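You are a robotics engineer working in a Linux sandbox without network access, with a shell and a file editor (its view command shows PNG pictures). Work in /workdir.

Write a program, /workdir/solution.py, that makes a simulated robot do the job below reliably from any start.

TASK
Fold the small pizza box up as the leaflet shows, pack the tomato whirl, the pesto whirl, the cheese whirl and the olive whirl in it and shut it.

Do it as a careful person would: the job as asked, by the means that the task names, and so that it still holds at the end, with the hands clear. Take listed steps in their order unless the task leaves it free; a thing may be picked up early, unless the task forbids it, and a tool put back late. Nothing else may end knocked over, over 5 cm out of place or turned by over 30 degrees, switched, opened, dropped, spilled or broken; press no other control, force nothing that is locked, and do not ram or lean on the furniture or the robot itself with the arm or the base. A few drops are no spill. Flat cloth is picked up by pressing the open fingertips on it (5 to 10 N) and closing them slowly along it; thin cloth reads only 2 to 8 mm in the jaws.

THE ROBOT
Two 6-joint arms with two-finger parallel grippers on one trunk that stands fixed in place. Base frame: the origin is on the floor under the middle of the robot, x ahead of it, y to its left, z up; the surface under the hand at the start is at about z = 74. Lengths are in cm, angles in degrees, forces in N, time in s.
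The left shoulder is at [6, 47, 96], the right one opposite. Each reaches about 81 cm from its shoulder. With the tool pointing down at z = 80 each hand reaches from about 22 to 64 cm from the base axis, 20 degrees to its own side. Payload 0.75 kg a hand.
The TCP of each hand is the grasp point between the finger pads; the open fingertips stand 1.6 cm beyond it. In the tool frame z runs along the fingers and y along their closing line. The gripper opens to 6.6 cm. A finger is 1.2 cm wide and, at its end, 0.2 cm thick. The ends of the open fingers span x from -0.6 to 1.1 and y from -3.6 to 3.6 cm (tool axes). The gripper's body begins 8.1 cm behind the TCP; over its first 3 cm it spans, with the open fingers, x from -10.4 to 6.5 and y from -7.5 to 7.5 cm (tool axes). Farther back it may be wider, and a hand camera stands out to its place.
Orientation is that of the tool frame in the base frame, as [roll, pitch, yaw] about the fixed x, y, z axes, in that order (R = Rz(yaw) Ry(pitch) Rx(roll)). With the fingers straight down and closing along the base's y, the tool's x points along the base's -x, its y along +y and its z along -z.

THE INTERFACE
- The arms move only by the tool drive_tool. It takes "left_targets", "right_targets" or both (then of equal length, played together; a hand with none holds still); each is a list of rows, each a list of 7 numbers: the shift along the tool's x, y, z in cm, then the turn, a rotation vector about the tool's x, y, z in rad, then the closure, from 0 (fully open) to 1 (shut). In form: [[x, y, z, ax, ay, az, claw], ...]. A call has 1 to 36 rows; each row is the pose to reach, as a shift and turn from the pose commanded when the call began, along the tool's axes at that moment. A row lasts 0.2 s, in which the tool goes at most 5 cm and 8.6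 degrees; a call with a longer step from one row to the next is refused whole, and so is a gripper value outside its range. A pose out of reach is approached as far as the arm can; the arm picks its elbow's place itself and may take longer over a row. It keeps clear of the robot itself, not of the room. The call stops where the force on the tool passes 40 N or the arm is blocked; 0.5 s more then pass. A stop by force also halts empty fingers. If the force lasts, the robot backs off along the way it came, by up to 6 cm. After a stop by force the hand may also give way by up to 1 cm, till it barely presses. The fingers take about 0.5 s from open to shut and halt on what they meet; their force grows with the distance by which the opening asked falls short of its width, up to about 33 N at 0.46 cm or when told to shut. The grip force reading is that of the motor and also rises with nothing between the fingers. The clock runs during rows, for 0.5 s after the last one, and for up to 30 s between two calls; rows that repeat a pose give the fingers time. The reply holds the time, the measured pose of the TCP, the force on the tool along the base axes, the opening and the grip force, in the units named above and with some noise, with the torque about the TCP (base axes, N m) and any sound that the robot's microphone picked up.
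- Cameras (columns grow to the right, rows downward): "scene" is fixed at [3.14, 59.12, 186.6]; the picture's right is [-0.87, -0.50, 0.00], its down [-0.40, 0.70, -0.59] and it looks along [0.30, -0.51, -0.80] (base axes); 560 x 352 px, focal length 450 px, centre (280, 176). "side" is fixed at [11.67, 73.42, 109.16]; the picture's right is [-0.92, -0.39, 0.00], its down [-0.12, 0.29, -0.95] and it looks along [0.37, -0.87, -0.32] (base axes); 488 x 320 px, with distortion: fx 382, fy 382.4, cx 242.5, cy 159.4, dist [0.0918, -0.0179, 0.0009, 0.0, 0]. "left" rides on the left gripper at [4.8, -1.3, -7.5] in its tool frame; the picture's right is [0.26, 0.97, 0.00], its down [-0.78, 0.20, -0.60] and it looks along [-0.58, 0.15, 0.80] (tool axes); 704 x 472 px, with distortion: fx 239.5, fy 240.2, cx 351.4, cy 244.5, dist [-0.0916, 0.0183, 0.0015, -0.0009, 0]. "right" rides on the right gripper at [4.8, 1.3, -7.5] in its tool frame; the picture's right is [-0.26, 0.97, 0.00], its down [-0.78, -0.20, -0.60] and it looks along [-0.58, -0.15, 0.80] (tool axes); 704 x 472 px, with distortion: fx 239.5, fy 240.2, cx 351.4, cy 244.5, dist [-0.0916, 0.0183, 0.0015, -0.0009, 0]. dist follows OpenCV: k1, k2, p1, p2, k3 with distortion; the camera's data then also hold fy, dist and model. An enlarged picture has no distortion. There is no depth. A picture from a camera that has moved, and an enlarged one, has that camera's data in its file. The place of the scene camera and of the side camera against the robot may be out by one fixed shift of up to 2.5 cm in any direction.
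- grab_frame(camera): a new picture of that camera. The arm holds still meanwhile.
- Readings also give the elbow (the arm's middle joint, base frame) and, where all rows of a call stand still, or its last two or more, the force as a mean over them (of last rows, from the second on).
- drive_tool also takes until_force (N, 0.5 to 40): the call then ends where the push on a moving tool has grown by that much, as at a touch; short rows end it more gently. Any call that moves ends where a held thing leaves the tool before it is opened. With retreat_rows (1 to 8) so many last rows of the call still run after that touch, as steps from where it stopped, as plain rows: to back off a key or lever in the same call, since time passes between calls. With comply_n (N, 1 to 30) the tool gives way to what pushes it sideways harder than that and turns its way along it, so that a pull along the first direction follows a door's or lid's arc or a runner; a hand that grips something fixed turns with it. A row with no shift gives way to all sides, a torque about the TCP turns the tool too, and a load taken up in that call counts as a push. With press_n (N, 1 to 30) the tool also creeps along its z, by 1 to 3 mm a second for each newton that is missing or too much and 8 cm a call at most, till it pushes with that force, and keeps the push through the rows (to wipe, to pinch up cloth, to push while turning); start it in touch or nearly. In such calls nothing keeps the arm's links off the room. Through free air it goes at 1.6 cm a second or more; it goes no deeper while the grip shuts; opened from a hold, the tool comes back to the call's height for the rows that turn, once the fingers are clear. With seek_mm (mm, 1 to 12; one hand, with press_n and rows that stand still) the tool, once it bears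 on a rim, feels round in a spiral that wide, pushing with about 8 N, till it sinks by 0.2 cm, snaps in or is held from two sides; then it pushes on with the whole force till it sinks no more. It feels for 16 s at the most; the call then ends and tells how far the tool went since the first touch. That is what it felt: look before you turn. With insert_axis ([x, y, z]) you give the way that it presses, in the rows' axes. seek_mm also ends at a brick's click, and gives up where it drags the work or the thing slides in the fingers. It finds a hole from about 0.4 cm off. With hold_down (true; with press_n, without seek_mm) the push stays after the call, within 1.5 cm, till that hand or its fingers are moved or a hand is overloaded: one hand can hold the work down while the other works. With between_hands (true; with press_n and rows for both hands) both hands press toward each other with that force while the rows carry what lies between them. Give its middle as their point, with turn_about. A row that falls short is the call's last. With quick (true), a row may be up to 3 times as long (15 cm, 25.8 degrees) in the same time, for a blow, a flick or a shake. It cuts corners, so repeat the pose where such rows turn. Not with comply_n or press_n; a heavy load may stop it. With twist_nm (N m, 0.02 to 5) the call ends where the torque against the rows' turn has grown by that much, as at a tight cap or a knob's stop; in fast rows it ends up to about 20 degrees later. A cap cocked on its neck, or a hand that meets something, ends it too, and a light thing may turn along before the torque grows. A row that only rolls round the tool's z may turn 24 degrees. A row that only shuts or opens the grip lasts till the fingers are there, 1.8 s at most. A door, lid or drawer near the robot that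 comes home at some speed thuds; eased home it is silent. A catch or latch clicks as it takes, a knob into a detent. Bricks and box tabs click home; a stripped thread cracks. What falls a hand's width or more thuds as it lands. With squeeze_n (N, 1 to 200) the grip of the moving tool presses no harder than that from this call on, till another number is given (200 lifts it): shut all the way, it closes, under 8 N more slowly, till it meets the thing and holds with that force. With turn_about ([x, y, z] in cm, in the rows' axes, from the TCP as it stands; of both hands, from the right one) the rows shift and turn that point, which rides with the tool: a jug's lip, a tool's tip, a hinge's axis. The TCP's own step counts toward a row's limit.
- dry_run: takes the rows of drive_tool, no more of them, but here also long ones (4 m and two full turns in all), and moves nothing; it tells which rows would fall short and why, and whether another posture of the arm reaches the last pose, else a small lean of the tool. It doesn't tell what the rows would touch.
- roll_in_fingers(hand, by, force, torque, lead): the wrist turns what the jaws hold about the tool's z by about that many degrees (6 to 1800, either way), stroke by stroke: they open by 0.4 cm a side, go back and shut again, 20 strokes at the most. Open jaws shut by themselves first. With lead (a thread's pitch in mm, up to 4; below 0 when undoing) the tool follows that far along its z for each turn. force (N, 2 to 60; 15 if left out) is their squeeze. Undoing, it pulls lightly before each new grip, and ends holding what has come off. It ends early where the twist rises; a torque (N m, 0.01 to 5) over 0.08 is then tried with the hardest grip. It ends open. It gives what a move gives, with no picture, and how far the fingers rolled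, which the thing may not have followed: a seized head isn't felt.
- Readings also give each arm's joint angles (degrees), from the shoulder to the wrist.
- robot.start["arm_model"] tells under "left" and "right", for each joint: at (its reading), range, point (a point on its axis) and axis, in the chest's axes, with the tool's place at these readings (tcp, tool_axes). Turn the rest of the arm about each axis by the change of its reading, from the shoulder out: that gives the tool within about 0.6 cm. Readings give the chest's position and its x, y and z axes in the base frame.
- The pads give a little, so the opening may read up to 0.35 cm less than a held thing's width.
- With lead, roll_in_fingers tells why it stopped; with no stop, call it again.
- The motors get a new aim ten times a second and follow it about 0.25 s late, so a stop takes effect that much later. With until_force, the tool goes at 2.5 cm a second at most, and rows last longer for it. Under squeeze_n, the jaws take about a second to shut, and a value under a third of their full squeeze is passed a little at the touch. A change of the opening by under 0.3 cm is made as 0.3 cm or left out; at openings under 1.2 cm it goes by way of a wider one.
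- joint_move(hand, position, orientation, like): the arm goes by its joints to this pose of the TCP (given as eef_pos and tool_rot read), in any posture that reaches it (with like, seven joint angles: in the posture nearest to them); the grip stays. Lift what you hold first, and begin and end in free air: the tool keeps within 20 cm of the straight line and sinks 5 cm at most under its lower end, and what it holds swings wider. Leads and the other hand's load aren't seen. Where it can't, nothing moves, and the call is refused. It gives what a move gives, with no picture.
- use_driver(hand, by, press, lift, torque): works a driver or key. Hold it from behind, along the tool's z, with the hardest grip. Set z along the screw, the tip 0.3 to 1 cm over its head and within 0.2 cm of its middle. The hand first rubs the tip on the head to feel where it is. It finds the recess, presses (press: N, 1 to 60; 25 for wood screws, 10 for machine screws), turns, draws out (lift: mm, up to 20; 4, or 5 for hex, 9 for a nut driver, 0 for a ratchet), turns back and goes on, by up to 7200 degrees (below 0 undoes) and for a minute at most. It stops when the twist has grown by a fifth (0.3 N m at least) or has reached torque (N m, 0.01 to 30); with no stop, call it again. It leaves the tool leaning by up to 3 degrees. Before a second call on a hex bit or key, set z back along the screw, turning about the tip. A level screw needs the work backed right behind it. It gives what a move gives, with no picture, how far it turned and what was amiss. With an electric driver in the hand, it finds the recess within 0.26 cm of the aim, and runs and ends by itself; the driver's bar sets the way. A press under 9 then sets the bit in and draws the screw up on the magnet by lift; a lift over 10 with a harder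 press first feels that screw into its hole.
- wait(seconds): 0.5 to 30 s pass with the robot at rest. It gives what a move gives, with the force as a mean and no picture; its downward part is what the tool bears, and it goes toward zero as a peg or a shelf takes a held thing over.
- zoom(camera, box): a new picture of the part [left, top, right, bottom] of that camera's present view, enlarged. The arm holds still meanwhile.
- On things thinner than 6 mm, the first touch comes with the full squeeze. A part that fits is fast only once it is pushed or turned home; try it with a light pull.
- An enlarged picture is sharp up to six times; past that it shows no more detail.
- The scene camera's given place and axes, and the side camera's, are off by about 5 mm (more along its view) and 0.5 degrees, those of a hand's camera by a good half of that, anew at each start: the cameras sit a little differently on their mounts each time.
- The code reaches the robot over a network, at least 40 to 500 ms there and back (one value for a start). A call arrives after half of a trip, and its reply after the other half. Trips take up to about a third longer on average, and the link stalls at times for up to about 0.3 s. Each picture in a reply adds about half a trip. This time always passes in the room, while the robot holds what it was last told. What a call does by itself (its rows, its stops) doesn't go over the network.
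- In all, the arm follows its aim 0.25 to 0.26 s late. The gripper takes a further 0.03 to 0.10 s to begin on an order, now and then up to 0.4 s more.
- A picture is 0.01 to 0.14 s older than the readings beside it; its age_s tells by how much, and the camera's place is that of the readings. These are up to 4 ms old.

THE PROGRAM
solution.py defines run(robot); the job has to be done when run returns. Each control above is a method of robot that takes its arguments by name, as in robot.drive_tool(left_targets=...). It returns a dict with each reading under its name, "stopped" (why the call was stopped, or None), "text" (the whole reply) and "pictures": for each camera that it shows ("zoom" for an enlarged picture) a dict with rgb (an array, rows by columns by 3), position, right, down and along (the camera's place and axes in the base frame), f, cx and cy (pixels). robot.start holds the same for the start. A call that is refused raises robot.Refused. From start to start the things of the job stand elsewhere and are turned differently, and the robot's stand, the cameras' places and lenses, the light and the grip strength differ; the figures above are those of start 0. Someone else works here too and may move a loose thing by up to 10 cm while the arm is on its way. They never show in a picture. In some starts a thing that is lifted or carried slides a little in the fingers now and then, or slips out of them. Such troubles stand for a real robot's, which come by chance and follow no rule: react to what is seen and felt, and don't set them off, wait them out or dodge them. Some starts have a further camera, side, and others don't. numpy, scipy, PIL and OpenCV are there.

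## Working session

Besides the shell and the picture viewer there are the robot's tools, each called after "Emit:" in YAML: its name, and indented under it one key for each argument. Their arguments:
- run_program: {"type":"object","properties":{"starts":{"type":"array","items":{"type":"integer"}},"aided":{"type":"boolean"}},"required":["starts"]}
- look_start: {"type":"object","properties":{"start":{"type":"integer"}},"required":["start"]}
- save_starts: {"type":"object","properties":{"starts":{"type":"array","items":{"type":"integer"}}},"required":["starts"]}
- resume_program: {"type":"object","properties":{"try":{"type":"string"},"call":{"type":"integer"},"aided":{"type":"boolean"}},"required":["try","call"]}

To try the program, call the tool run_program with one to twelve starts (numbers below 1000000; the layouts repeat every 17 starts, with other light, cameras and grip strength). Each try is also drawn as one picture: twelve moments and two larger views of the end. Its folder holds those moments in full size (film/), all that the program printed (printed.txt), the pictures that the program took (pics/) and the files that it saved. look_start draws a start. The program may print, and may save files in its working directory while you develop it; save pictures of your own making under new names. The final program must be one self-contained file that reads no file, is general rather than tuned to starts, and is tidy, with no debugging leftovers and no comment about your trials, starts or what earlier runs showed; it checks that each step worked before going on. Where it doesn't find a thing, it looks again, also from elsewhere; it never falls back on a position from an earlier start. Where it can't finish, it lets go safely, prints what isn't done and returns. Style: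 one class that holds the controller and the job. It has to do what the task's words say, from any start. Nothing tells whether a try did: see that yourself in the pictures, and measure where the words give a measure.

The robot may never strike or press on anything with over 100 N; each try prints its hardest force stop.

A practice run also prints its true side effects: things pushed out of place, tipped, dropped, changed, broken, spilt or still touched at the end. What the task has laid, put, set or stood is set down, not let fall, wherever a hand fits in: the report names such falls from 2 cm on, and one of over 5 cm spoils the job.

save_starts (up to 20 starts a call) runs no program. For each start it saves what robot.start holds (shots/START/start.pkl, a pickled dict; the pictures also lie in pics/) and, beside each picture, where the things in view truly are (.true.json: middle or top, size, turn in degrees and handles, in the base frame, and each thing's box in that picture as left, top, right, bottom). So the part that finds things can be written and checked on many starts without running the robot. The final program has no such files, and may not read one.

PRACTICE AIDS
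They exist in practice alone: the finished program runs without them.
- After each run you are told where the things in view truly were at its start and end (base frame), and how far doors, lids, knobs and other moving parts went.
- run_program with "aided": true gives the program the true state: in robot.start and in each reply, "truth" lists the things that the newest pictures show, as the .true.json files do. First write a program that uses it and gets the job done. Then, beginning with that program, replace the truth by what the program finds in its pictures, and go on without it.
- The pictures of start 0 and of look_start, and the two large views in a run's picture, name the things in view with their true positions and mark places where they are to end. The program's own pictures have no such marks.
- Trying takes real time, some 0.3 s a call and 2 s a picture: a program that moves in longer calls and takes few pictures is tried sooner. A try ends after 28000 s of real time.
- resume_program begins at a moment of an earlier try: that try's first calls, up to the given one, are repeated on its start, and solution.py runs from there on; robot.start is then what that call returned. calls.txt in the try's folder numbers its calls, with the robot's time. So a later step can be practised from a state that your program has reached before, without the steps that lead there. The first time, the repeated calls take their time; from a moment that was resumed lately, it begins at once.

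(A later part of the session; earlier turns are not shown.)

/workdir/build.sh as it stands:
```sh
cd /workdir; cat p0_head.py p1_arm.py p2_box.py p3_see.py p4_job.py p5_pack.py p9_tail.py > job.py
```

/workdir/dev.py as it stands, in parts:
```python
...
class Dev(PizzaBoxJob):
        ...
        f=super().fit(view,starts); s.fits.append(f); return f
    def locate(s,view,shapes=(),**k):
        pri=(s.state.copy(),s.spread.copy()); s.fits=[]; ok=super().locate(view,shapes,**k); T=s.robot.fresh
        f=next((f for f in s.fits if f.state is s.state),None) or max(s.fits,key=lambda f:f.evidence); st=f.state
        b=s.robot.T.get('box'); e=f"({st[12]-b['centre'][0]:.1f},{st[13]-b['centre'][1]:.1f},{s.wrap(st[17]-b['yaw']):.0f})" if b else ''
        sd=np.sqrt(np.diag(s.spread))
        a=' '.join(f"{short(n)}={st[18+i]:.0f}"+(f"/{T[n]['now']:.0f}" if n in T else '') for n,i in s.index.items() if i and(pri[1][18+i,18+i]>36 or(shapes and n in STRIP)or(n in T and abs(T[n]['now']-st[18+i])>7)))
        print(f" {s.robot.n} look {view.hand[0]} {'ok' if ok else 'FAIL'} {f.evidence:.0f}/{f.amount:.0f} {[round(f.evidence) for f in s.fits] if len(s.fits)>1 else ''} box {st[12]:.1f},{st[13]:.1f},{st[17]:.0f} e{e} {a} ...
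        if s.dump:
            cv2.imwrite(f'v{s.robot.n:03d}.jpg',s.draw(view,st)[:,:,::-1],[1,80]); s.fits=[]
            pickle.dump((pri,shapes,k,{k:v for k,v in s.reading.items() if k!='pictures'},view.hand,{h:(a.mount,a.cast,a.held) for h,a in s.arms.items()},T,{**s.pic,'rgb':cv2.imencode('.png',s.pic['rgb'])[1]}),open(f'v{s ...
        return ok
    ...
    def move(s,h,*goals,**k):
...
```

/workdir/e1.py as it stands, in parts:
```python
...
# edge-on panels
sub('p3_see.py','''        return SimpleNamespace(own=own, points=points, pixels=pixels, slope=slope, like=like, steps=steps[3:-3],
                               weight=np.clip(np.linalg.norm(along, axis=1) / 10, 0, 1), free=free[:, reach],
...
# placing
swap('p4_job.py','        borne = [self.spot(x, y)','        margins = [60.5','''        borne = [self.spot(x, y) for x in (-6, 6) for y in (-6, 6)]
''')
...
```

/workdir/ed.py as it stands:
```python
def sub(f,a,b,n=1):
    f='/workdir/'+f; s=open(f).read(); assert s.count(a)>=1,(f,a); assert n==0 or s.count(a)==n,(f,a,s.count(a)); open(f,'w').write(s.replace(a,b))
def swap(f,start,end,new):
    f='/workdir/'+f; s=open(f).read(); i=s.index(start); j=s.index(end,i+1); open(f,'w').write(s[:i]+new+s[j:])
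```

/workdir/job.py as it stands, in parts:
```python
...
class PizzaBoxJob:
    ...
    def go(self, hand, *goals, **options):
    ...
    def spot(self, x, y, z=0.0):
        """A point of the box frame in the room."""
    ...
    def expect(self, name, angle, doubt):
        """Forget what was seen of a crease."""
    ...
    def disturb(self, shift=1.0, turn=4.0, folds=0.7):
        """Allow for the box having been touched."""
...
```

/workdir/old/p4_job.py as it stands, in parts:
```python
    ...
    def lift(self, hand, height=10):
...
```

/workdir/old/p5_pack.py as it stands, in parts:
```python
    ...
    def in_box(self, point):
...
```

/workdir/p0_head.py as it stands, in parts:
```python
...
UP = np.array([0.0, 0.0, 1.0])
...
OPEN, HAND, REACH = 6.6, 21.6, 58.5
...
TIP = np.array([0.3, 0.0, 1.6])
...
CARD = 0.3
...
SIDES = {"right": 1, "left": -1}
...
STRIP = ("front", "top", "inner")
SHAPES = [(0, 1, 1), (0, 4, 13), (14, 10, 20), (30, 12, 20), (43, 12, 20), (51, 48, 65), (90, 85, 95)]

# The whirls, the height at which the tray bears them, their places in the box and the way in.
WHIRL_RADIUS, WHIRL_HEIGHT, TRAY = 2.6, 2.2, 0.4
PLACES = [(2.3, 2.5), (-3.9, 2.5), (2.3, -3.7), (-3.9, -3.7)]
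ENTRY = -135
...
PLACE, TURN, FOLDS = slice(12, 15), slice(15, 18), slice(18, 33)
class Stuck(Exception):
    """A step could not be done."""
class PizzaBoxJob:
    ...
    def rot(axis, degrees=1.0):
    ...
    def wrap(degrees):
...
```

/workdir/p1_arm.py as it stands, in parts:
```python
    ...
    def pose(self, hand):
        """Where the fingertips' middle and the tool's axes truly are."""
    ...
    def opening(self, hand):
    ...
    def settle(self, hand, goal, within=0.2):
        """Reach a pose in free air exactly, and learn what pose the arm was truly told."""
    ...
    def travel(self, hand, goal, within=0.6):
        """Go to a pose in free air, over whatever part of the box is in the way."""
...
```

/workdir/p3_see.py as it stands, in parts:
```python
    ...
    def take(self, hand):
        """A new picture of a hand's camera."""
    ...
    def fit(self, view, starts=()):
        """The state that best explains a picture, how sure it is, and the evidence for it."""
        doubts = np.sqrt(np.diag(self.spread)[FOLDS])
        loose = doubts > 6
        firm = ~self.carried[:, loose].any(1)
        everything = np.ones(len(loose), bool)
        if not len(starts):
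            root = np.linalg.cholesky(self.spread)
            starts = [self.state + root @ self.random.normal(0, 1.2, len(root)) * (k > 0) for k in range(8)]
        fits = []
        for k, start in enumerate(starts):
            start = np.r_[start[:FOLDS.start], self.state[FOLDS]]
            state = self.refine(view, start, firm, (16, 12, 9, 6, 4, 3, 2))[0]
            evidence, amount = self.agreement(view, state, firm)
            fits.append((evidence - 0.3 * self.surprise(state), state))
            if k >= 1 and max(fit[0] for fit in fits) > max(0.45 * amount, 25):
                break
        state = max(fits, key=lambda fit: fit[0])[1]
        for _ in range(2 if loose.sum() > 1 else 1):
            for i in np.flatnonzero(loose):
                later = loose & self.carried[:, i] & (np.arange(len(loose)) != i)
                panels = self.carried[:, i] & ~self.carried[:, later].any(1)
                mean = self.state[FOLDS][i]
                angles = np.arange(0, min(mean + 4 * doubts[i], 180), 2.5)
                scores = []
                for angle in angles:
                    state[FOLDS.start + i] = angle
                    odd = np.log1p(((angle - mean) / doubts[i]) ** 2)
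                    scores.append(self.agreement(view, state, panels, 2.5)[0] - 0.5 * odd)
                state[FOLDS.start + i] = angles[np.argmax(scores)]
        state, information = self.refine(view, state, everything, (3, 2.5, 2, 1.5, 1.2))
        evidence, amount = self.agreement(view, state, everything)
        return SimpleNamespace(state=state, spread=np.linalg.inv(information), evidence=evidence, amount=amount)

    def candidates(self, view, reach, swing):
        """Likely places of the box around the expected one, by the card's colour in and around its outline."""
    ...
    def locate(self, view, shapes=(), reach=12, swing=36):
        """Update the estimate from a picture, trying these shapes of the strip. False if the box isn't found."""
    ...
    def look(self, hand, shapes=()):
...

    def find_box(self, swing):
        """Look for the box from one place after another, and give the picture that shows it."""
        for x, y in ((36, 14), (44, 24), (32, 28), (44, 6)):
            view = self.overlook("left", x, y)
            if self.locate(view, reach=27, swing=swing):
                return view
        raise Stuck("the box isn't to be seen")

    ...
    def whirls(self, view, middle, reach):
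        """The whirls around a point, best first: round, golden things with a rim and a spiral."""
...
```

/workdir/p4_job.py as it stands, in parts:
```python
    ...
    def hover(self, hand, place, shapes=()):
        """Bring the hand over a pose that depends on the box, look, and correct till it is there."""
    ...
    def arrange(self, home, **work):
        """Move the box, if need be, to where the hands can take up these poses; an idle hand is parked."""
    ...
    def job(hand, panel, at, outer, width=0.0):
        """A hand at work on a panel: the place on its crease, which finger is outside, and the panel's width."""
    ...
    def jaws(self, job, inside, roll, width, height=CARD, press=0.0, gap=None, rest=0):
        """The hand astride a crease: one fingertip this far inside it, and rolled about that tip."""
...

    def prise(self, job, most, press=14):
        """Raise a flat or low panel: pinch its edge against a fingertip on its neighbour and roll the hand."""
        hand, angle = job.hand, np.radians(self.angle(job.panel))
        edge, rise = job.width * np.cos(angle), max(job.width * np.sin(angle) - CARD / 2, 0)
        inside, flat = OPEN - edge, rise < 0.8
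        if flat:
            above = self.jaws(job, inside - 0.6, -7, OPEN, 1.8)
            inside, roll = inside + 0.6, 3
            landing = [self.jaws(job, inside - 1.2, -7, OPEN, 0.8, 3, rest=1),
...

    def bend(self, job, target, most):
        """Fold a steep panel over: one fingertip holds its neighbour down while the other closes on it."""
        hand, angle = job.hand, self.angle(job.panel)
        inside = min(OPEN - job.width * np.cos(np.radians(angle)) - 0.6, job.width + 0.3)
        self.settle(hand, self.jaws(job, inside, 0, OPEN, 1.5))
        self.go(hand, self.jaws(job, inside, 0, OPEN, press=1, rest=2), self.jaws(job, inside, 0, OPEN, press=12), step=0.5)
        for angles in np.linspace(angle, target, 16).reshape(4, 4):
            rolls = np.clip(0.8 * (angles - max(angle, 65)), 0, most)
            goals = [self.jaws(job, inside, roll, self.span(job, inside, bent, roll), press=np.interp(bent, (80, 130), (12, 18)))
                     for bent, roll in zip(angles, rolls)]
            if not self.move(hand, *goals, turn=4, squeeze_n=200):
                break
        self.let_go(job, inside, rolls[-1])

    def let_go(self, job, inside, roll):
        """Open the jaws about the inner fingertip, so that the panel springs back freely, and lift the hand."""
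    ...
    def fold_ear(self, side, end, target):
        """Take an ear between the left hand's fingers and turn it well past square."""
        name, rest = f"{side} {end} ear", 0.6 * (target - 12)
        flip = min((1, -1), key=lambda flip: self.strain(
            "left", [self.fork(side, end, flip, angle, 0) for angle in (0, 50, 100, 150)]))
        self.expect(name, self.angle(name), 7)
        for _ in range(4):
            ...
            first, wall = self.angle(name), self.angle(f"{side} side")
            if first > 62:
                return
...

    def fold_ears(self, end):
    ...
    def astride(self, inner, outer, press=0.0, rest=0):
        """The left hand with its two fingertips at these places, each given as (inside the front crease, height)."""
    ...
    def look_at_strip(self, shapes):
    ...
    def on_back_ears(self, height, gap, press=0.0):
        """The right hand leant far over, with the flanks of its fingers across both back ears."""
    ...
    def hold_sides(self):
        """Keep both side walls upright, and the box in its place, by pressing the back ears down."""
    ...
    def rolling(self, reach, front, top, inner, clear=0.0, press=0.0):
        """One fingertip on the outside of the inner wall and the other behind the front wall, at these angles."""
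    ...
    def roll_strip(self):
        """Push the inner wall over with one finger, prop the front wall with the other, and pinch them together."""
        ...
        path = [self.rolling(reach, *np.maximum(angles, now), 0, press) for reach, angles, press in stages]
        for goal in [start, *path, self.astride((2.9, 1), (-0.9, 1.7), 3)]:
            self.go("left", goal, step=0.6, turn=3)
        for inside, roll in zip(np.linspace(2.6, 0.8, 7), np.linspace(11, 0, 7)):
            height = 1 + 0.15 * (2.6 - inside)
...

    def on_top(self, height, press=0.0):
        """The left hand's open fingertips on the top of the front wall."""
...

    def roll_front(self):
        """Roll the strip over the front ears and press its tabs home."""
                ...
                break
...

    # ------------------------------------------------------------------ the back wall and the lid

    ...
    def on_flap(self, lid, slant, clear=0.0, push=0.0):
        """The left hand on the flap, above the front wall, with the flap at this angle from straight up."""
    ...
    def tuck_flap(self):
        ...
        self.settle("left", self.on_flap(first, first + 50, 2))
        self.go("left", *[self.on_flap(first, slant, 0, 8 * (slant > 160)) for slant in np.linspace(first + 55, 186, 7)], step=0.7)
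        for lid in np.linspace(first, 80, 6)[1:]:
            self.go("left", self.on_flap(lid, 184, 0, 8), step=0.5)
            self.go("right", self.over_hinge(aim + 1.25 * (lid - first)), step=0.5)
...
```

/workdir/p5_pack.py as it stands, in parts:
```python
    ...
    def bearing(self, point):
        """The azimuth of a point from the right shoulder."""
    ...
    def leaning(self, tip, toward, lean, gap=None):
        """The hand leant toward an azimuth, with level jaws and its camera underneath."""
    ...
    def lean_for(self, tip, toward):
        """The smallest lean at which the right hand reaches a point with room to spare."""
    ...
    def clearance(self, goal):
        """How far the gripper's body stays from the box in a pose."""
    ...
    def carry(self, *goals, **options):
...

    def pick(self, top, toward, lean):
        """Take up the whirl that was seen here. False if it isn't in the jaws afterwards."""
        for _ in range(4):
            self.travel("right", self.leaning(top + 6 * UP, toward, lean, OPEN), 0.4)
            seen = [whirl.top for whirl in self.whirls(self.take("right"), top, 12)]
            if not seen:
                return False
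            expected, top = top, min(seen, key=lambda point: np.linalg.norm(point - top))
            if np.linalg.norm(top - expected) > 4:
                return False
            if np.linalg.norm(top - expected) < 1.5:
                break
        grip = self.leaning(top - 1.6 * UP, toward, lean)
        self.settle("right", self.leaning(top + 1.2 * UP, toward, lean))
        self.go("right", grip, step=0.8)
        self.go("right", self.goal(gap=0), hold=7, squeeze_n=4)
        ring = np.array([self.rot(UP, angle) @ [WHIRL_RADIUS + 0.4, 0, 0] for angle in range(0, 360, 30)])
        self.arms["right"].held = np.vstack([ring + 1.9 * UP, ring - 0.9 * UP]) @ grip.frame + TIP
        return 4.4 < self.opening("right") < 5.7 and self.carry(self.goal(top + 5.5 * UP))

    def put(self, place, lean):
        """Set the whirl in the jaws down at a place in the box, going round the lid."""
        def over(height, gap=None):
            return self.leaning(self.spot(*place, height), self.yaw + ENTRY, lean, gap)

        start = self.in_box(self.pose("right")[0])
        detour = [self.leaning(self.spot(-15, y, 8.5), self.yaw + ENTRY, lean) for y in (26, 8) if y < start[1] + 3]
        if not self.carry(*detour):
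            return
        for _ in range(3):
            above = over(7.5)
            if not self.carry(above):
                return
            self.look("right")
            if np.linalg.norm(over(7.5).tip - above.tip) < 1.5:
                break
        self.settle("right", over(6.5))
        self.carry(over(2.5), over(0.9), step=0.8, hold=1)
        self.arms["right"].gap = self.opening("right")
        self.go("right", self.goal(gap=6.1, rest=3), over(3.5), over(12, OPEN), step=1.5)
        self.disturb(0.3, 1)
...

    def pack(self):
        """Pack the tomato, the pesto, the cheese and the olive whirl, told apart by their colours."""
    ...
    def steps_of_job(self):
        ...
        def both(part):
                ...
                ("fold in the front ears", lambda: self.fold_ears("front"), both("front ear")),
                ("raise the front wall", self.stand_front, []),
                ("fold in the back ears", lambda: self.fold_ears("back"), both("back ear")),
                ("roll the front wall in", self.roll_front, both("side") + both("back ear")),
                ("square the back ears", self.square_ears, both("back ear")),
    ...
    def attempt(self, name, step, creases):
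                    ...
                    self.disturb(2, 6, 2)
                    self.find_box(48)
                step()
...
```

```bash
cd /workdir && cat > e2.py <<'E'
from ed import *
swap('p4_job.py','    def prise(','    def bend(','''    def prise(self, job, most, press=15):
        """Raise a flat or low panel: pinch its edge against a fingertip on its neighbour and roll the hand."""
        hand, angle = job.hand, np.radians(self.angle(job.panel))
        edge, rise = job.width * np.cos(angle), max(job.width * np.sin(angle) - CARD / 2, 0)
        inside, flat = OPEN - edge, rise < 0.8
        if flat:
            above, skim = self.jaws(job, inside - 0.5, -7, OPEN, 1.8), self.random.uniform(0.97, 1.05)
            inside, roll, widest = inside + 0.4, 14, OPEN - 1.2
            landing = [self.jaws(job, inside - 0.9, -7, OPEN, skim, rest=1), self.jaws(job, inside, -7, OPEN, skim),
                       self.jaws(job, inside, -4.5, OPEN, 0.5, press)]
            tilts = np.r_[np.linspace(-4.5, 1, 9), np.linspace(2, roll, 8)]
            pinch = [self.jaws(job, inside - shut / 4, tilt, OPEN - shut / 2, max(CARD, -0.115 * tilt), press,
                               OPEN - 1.2 * shut) for tilt, shut in zip(tilts, np.interp(tilts, (-5, 0), (0, 1)))]
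        else:
            above, roll, widest = self.jaws(job, inside - 0.5, 0, OPEN, 1.6), 0, OPEN
            landing = [self.jaws(job, inside - 0.5, 0, OPEN, 0.6), self.jaws(job, inside, 0, OPEN, 0.6),
                       self.jaws(job, inside, 0, OPEN, press=1, rest=1), self.jaws(job, inside, 0, OPEN, press=press)]
            pinch = [self.jaws(job, inside, 0, OPEN, press=press, gap=OPEN - 2, rest=4)]
        self.settle(hand, above)
        held = self.move(hand, *landing, step=0.4, turn=2) and self.move(hand, *pinch, squeeze_n=9)
        width, reached = self.opening(hand), 0
        inside -= (OPEN - width) / 2
        reach = width - edge
        self.arms[hand].gap = min(width - 0.5, widest)
        for rolls in np.linspace(roll, most, 7)[1:].reshape(3, 2):
            if not held or (flat and self.opening(hand) < min(width - 0.45, widest + 0.1)):
                break
            goals = []
            for roll in rolls:
                along = min(rise + reach * np.sin(np.radians(roll)), job.width)
                width = np.sqrt(job.width ** 2 - along ** 2) + reach * np.cos(np.radians(roll))
                goals.append(self.jaws(job, inside, roll, width, press=press, gap=min(width - 0.5, widest)))
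            reached = roll + np.degrees(np.arcsin(along / job.width))
            held = self.move(hand, *goals, turn=3, carrying=True)
        self.let_go(job, inside, roll)
        return reached

''')
# shapes
swap('p0_head.py','SHAPES = ','\n\n# The whirls','SHAPES = [(0, 0, 0), (0, 1, 13), (15, 2, 15), (30, 4, 18), (42, 4, 18), (51, 42, 64), (90, 85, 95)]')
sub('p3_see.py','''        fits = []
        for shape in shapes or [()]:
            for name, angle in zip(STRIP, shape):
                self.expect(name, angle, 5.5)
            fits.append(self.fit(view))
        best = max(fits, key=lambda fit: fit.evidence)
        if best.evidence < max(0.35 * best.amount, 15):
            known = self.spread.copy()
            self.disturb(0.7 * reach, 0.6 * swing)
            moved = self.fit(view, self.candidates(view, reach, swing))
            best, self.spread = moved if moved.evidence > best.evidence + 6 else best, known
        if best.evidence < max(0.15 * best.amount, 8):
            return False
        self.state, self.spread = best.state, best.spread
        self.state[FOLDS] = np.maximum(self.state[FOLDS], -0.5)
        return True
''','''        known, fits = (self.state, self.spread), []
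        for moved in (False, True):
            for shape in shapes or [()]:
                self.state, self.spread = known[0].copy(), known[1].copy()
                for name, angle in zip(STRIP, shape):
                    self.expect(name, angle, min(2 + angle / 2, 5.9))
                if moved:
                    self.disturb(0.7 * reach, 0.6 * swing)
                fits.append((moved, self.fit(view, self.candidates(view, reach, swing) if moved else ())))
            best = max(fits, key=lambda fit: fit[1].evidence - 6 * fit[0])[1]
            if best.evidence >= max(0.35 * best.amount, 15):
                break
        found = best.evidence >= max(0.15 * best.amount, 8)
        self.state, self.spread = (best.state, best.spread) if found else known
        self.state[FOLDS] = np.maximum(self.state[FOLDS], -0.5)
        return found
''')
sub('p3_see.py','def find_box(self, swing):','def find_box(self, swing, shapes=()):')
sub('p3_see.py','if self.locate(view, reach=27, swing=swing):','if self.locate(view, shapes, 27, swing):')
sub('p5_pack.py','self.find_box(48)','self.find_box(48, SHAPES if "front" in creases else ())')
sub('p5_pack.py','self.stand_front, []),','self.stand_front, ["front"]),')
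sub('p5_pack.py','self.roll_front, both("side") + both("back ear")),','self.roll_front, ["front"] + both("side") + both("back ear")),')
sub('dev.py','def locate(s,view,shapes=(),**k):','def locate(s,view,shapes=(),reach=12,swing=36):\n        k=dict(reach=reach,swing=swing)')
# ease the sides in the roll
sub('p4_job.py','''        for goal in [start, *path, self.astride((2.9, 1), (-0.9, 1.7), 3)]:
            self.go("left", goal, step=0.6, turn=3)
''','''        self.go("left", start, *path[:5], step=0.6, turn=3)
        self.go("right", self.on_back_ears(5.15, 4.5, 10), step=0.4, hold=2)
        for goal in [*path[5:], self.astride((2.9, 1), (-0.9, 1.7), 3)]:
            self.go("left", goal, step=0.6, turn=3)
''')
swap('p4_job.py','    def roll_front(','    # ------------------------------------------------------------------ the back wall','''    def seat_tabs(self):
        """Press on the rolled wall till both tabs have clicked into their slots."""
        for most in (20, 24, 26):
            if self.angle("front") < 75:
                break
            self.settle("left", self.on_top(6.5))
            self.move("left", self.on_top(5.6), self.on_top(5.4, most / 2), self.on_top(5.4, most), step=0.4, hold=4)
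            self.lift("left", 7)
            self.look("left", SHAPES[-2:])
            if self.clicks >= 2:
                return self.angle("front") > 75
        return False

    def roll_front(self):
        """Roll the strip over the front ears and press its tabs home."""
        if min(self.angle(f"{side} back ear") for side in SIDES) < 72:
            self.fold_ears("back")
        poses = [self.rolling(2.5, 42, 30, 13), self.astride((2.9, 1), (-0.9, 1.7)), self.on_top(5)]
        self.arrange((38, 17), left=poses, right=[self.on_back_ears(5, OPEN)])
        self.look_at_strip(SHAPES[3:])
        holding = self.angle("front") < 75
        if holding:
            self.hold_sides()
            self.look("left")
            self.clicks = 0
            self.roll_strip()
            self.disturb(0.5, 2, 2)
            self.hover("left", lambda: self.on_top(12), SHAPES[-2:])
        seated = self.seat_tabs()
        if holding:
            self.go("right", self.on_back_ears(5.8, OPEN), self.on_back_ears(13, OPEN), step=1)
        if not seated:
            raise Stuck("the tabs aren't in their slots")
        for name in (*STRIP, "left side", "right side", "left front ear", "right front ear"):
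            self.expect(name, 90, 1)
        self.disturb(0.3, 1)

''')
sub('p4_job.py','if first > 62:','if first > 72:')
# shut
sub('p4_job.py','self.on_flap(first, slant, 0, 8 * (slant > 160)) for slant in np.linspace(first + 55, 186, 7)','self.on_flap(first, slant, 0, 4 * (slant > 160)) for slant in np.linspace(first + 55, 184, 7)')
sub('p4_job.py','self.on_flap(lid, 184, 0, 8)','self.on_flap(lid, 183, 0, 4)')
# carrying
swap('p5_pack.py','    def pick(','    def pack(','''    def pick(self, top, toward, lean):
        """Take up the whirl that was seen here. False if it isn't in the jaws afterwards."""
        for _ in range(4):
            self.travel("right", self.leaning(top + 6 * UP, toward, lean, OPEN), 0.4)
            seen = [whirl.top for whirl in self.whirls(self.take("right"), top, 12)]
            if not seen:
                return False
            expected, top = top, min(seen, key=lambda point: np.linalg.norm(point - top))
            if np.linalg.norm(top - expected) > 4:
                return False
            if np.linalg.norm(top - expected) < 1.5:
                break
        grip = self.leaning(top - 1.6 * UP, toward, lean)
        self.settle("right", self.leaning(top + 1.2 * UP, toward, lean))
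        self.go("right", grip, step=0.8)
        self.go("right", self.goal(gap=0), hold=7, squeeze_n=4)
        ring = np.array([self.rot(UP, angle) @ [WHIRL_RADIUS + 0.4, 0, 0] for angle in range(0, 360, 30)])
        self.arms["right"].held = np.vstack([ring + 1.9 * UP, ring - 0.9 * UP]) @ grip.frame + TIP
        return 4.4 < self.opening("right") < 5.7 and self.carry(self.goal(top + 2.6 * UP))

    def set_down(self, goal):
        """Lower the whirl in the jaws to this pose, let go and rise."""
        self.carry(self.goal(goal.tip + 1.6 * UP, goal.frame), goal, step=0.8, hold=1)
        self.arms["right"].gap = self.opening("right")
        self.go("right", self.goal(gap=6.1, rest=3), self.goal(goal.tip + 2.6 * UP), self.goal(goal.tip + 11 * UP, gap=OPEN),
                step=1.5)

    def put(self, place, lean):
        """Carry the whirl in the jaws low round the lid, and set it down at a place in the box."""
        def at(x, y, height):
            return self.leaning(self.spot(x, y, height), self.yaw + ENTRY, lean)

        tip, frame = self.pose("right")
        (x, y, z), wide = self.in_box(tip), -16 - 7 * np.sin(np.radians(lean))
        corners = [(x, max(y, 39)), (wide, max(y, 39))] if y > 8 and x > -9 else [(wide, y)] if y > 8 else []
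        path = [self.goal(tip, frame), *[at(*corner, z) for corner in corners]]
        path += [at(wide, 4, z), at(wide, 4, 7.5)] if corners else [at(x, y, 7.5)]
        if not self.carry(*path):
            return
        for _ in range(3):
            above = at(*place, 7.5)
            if not self.carry(above):
                return
            if not self.locate(self.take("right")):
                if self.carry(*path[::-1]):
                    self.set_down(self.goal(tip - 4.2 * UP, frame))
                raise Stuck("the box isn't where it was expected")
            if np.linalg.norm(at(*place, 7.5).tip - above.tip) < 1.5:
                break
        self.settle("right", at(*place, 6.5))
        self.set_down(at(*place, 0.9))
        self.disturb(0.3, 1)

    def fetch(self, top, place):
        """Move a whirl to a place in the box, with the hand at the same lean at both ends."""
        entry, radial = self.yaw + ENTRY, self.bearing(top)
        lean = max(self.lean_for(self.spot(*place, 6.5), entry), self.lean_for(top + 3 * UP, radial))
        turns = [turn for turn in radial + np.arange(-90, 91, 15) if self.lean_for(top + 3 * UP, turn) <= lean]
        turn = max(turns, key=lambda turn: min(self.clearance(self.leaning(top - 1.6 * UP, turn, lean)), 6)
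                   - abs(self.wrap(turn - entry)) / 60)
        try:
            if self.pick(top, turn, lean):
                self.put(place, lean)
        finally:
            self.arms["right"].held = None

''')
E
python3 e2.py && ./go 0 99 && grep -n "tray\|whirl" shots/0/pics/000_scene.true.json | head; python3 - <<'E'
import json
for t in json.load(open('/workdir/shots/0/pics/000_scene.true.json'))['things']:
    if 'pizza' not in t['name']: print({k:v for k,v in t.items() if k!='box'})
E
awk '/== 9/{f=1} /== 10/{exit} f' runs/072_start9/log.txt | cut -c1-150 | head -32
```

```text
1:{"time_s": 0.0, "things": [{"name": "small pizza box", "centre": [33.2, 11.5, 74.1], "size": [16.3, 17.3, 0.3], "yaw": -151.0, "tilt": 0, "foot_top_z": [74.0, 74.3], "box": [241, 228, 288, 285]}, {"name": "tomato whirl", "centre": [46.4, -33.0, 75.5], "size": [5.2, 5.1, 2.2], "yaw": -70.0, "tilt": 0, "foot_top_z": [74.4, 76.6], "box": [300, 123, 314, 129]}, {"name": "small pizza box inside", "top": [33.3, 11.3, 74.3], "size": [13.6, 13.6], "yaw": -151.0}, {"name": "pesto whirl", "centre": [49.4, -41.1, 75.5], "size": [5.2, 5.1, 2.2], "yaw": 0.0, "tilt": 0, "foot_top_z": [74.4, 76.6], "box": [303, 105, 319, 119]}, {"name": "cheese whirl", "centre": [54.5, -30.1, 75.5], "size": [5.2, 5.1, 2.2], "yaw": 70.0, "tilt": 0, "foot_top_z": [74.4, 76.6], "box": [274, 120, 290, 135]}, {"name": "olive whirl", "centre": [57.4, -38.1, 75.5], "size": [5.2, 5.1, 2.2], "yaw": 140.0, "tilt": 0, "foot_top_z": [74.4, 76.6], "box": [279, 102, 294, 116]}, {"name": "small pizza box right back ear", "centre": [29.3, -3.5, 74.1], "handles": [[30.7, -5.2, 74.1]], "moves": "turns", "axis": [-0.87, -0.49, 0.0], "pivot": [27.8, -1.0, 74.1], "now": 0.0, "shut_open": [90.0, 0.0]}, {"name": "small pizza box right side",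 "centre": [23.8, 6.3, 74.1], "moves": "turns", "axis": [-0.49, 0.87, 0.0], "pivot": [26.1, 7.5, 74.1], "now": -0.0, "shut_open": [90.0, 0.0]}, {"name": "small pizza box back wall", "centre": [38.7, 1.7, 74.1], "moves": "turns", "axis": [-0.87, -0.49, 0.0], "pivot": [37.4, 3.9, 74.1], "now": -0.0, "shut_open": [90.0, 0.0], "box": [246, 212, 298, 228]}, {"name": "small pizza box right lid wing", "centre": [35.6, -12.7, 74.1], "handles": [[34.8, -14.4, 74.1]], "moves": "turns", "axis": [-0.49, 0.87, 0.0], "pivot": [37.2, -11.4, 74.1], "now": 0.0, "shut_open": [90.0, 0.0]}, {"name": "small pizza box lid", "centre": [43.9, -7.6, 74.1], "moves": "turns", "axis": [-0.87, -0.49, 0.0], "pivot": [39.9, -0.5, 74.1], "now": 0.0, "shut_open": [90.0, 0.0], "box": [248, 168, 299, 213]}, {"name": "small pizza box right front ear", "centre": [18.3, 16.1, 74.1], "handles": [[17.6, 18.3, 74.1]], "moves": "turns", "axis": [0.87, 0.49, 0.0], "pivot": [19.7, 13.5, 74.1], "now": -0.0, "shut_open": [90.0, 0.0]}, {"name": "small pizza box left back ear", "centre": [48.0, 7.0, 74.1], "handles": [[48.1, 4.6, 74.1]], "moves": "turns", "axis": [-0.87, -0.49, 0.0], "pivot": [46.6, 9.5, 74.1], "now": 0.0, "shut_open": [90.0, 0.0], "box": [229, 211, 246, 229]}, {"name": "small pizza box front wall", "centre": [27.7, 21.3, 74.1], "moves": "turns", "axis": [0.87, 0.49, 0.0], "pivot": [28.9, 19.1, 74.1], "now": -0.0, "shut_open": [90.0, 0.0], "box": [240, 285, 294, 304]}, {"name": "small pizza box left side", "centre": [42.5, 16.7, 74.1], "moves": "turns", "axis": [0.49, -0.87, 0.0], "pivot": [40.3, 15.5, 74.1], "now": -0.0, "shut_open": [90.0, 0.0], "box": [222, 228, 246, 284]}, {"name": "small pizza box wall top", "centre": [26.3, 23.8, 74.1], "moves": "turns", "axis": [0.87, 0.49, 0.0], "pivot": [26.5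, 23.5, 74.1], "now": -0.0, "shut_open": [90.0, 0.0], "box": [241, 304, 294, 307]}]}
{'name': 'tomato whirl', 'centre': [46.4, -33.0, 75.5], 'size': [5.2, 5.1, 2.2], 'yaw': -70.0, 'tilt': 0, 'foot_top_z': [74.4, 76.6]}
{'name': 'pesto whirl', 'centre': [49.4, -41.1, 75.5], 'size': [5.2, 5.1, 2.2], 'yaw': 0.0, 'tilt': 0, 'foot_top_z': [74.4, 76.6]}
{'name': 'cheese whirl', 'centre': [54.5, -30.1, 75.5], 'size': [5.2, 5.1, 2.2], 'yaw': 70.0, 'tilt': 0, 'foot_top_z': [74.4, 76.6]}
{'name': 'olive whirl', 'centre': [57.4, -38.1, 75.5], 'size': [5.2, 5.1, 2.2], 'yaw': 140.0, 'tilt': 0, 'foot_top_z': [74.4, 76.6]}
== 9 raise the back wall: ok t=1609 | rbe=94 rs=90 rw=90 ba=32 rfe=90 fr=89 lbe=95 to=87 fl=66 in=92 lfe=90 ls=89 lw=91 @=37.3,8.8,179
SAVED s9 at call 762
  764 bring [ 37.1   9.  179.9] -> [ 35.   5. 180.]
 766 look l ok 44/111  box 37.1,8.9,180 e(-0.2,0.1,1) 
   770 pull l at -0.1,-8.4,2.7 e -0.1,-0.1,0.2 w3.5/3.5 g0 F4,-2,5 | 
   771 pull l at 0.0,-8.3,2.5 e 0.0,-0.0,-0.0 w0.9/0.0 g9 F-1,1,4 | in=94 @=37.3,9.0,179
   772 pull l at -0.2,-8.3,2.5 e -0.2,0.0,0.0 w0.9/0.0 g10 F-9,12,3 | @=35.5,5.0,180
   773 pull l at 0.0,-8.2,12.0 e 0.0,0.0,0.0 w6.6/6.6 g0 F-0,2,-8 | @=35.5,4.9,180
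 775 look l ok 44/112  box 35.2,5.0,180 e(-0.3,0.1,-0) 
   777 settle r at 2.1,2.2,17.8 e 0.1,0.2,-0.1 w6.6/6.6 g0 F-9,-19,-4 | ba=30
 779 look r ok 68/155  box 35.1,5.0,180 e(-0.4,0.1,-0) 
 779 whirls 
 782 whirls tom 1.10 [-0.1 -0.2] | che 1.09 [-0.3 -0.1] | pes 1.02 [-0. -0.] | oli 0.94 [-0.3  0. ]
 784 whirls tom 1.08 [-0.4 -0.1] | pes 1.01 [-0.2  0.3] | che 0.82 [-1.4  0.2] | oli 0.78 [-0.5  0.4]
   788 pick r at 3.0,43.1,0.9 e 0.1,0.1,-0.1 w6.6/6.6 g0 F3,1,6 | 
   789 pick r at 3.2,43.1,0.7 e 0.2,0.2,-0.3 w5.0/0.0 g3 F1,-0,4 | 
   790 pick r at 3.0,43.0,8.1 e 0.0,0.1,-0.0 w5.0/0.0 g3 F-1,-1,-10 | 
   791 put r at -15.1,8.0,8.7 e -0.1,-0.0,0.2 w5.0/0.0 g3 F-20,-21,0 | 
   792 put r at 2.1,2.6,7.4 e -0.2,0.1,-0.1 w5.0/0.0 g3 F-3,-7,-0 | 
 793 look r ok 58/130  box 35.2,5.0,180 e(-0.3,0.1,0) 
   796 put r at 2.3,2.5,0.9 e 0.0,0.0,0.0 w5.0/0.0 g3 F3,5,4 | 
   797 put r at 2.4,2.6,11.5 e 0.1,0.1,-0.5 w6.4/6.6 g0 F-1,-4,-8 | 
 799 look r ok 74/155  box 35.2,5.0,180 e(-0.3,0.1,-0) 
 799 whirls tom 0.87 [-0.5 -0.1]
 802 whirls che 1.09 [-0.4 -0.1] | pes 1.00 [-0.1 -0. ] | oli 0.91 [-0.3 -0. ]
 804 whirls pes 1.03 [-0.4 -0.3] | che 0.91 [-0.9 -0.6] | oli 0.78 [-1.6 -0.2]
   807 pick r at 3.9,51.7,0.7 e 0.0,0.1,-0.3 w6.4/6.6 g0 F5,-2,5 | 
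   808 pick r at 4.1,51.7,0.6 e 0.2,0.1,-0.4 w4.9/0.0 g3 F-0,1,4 | 
   809 pick r at 3.7,51.7,8.2 e -0.2,0.2,0.1 w4.9/0.0 g3 F-2,0,-10 | 
   810 put r at -14.8,8.4,8.8 e 0.2,0.4,0.3 w4.9/0.0 g2 F-21,-20,-2 | 
   811 put r at -3.9,2.8,7.0 e 0.0,0.3,-0.5 w4.9/0.0 g3 F13,20,-4 | 
 812 look r ok 27/84 [27, -4] box 35.2,5.0,180 e(-0.3,0.1,-0) 
```

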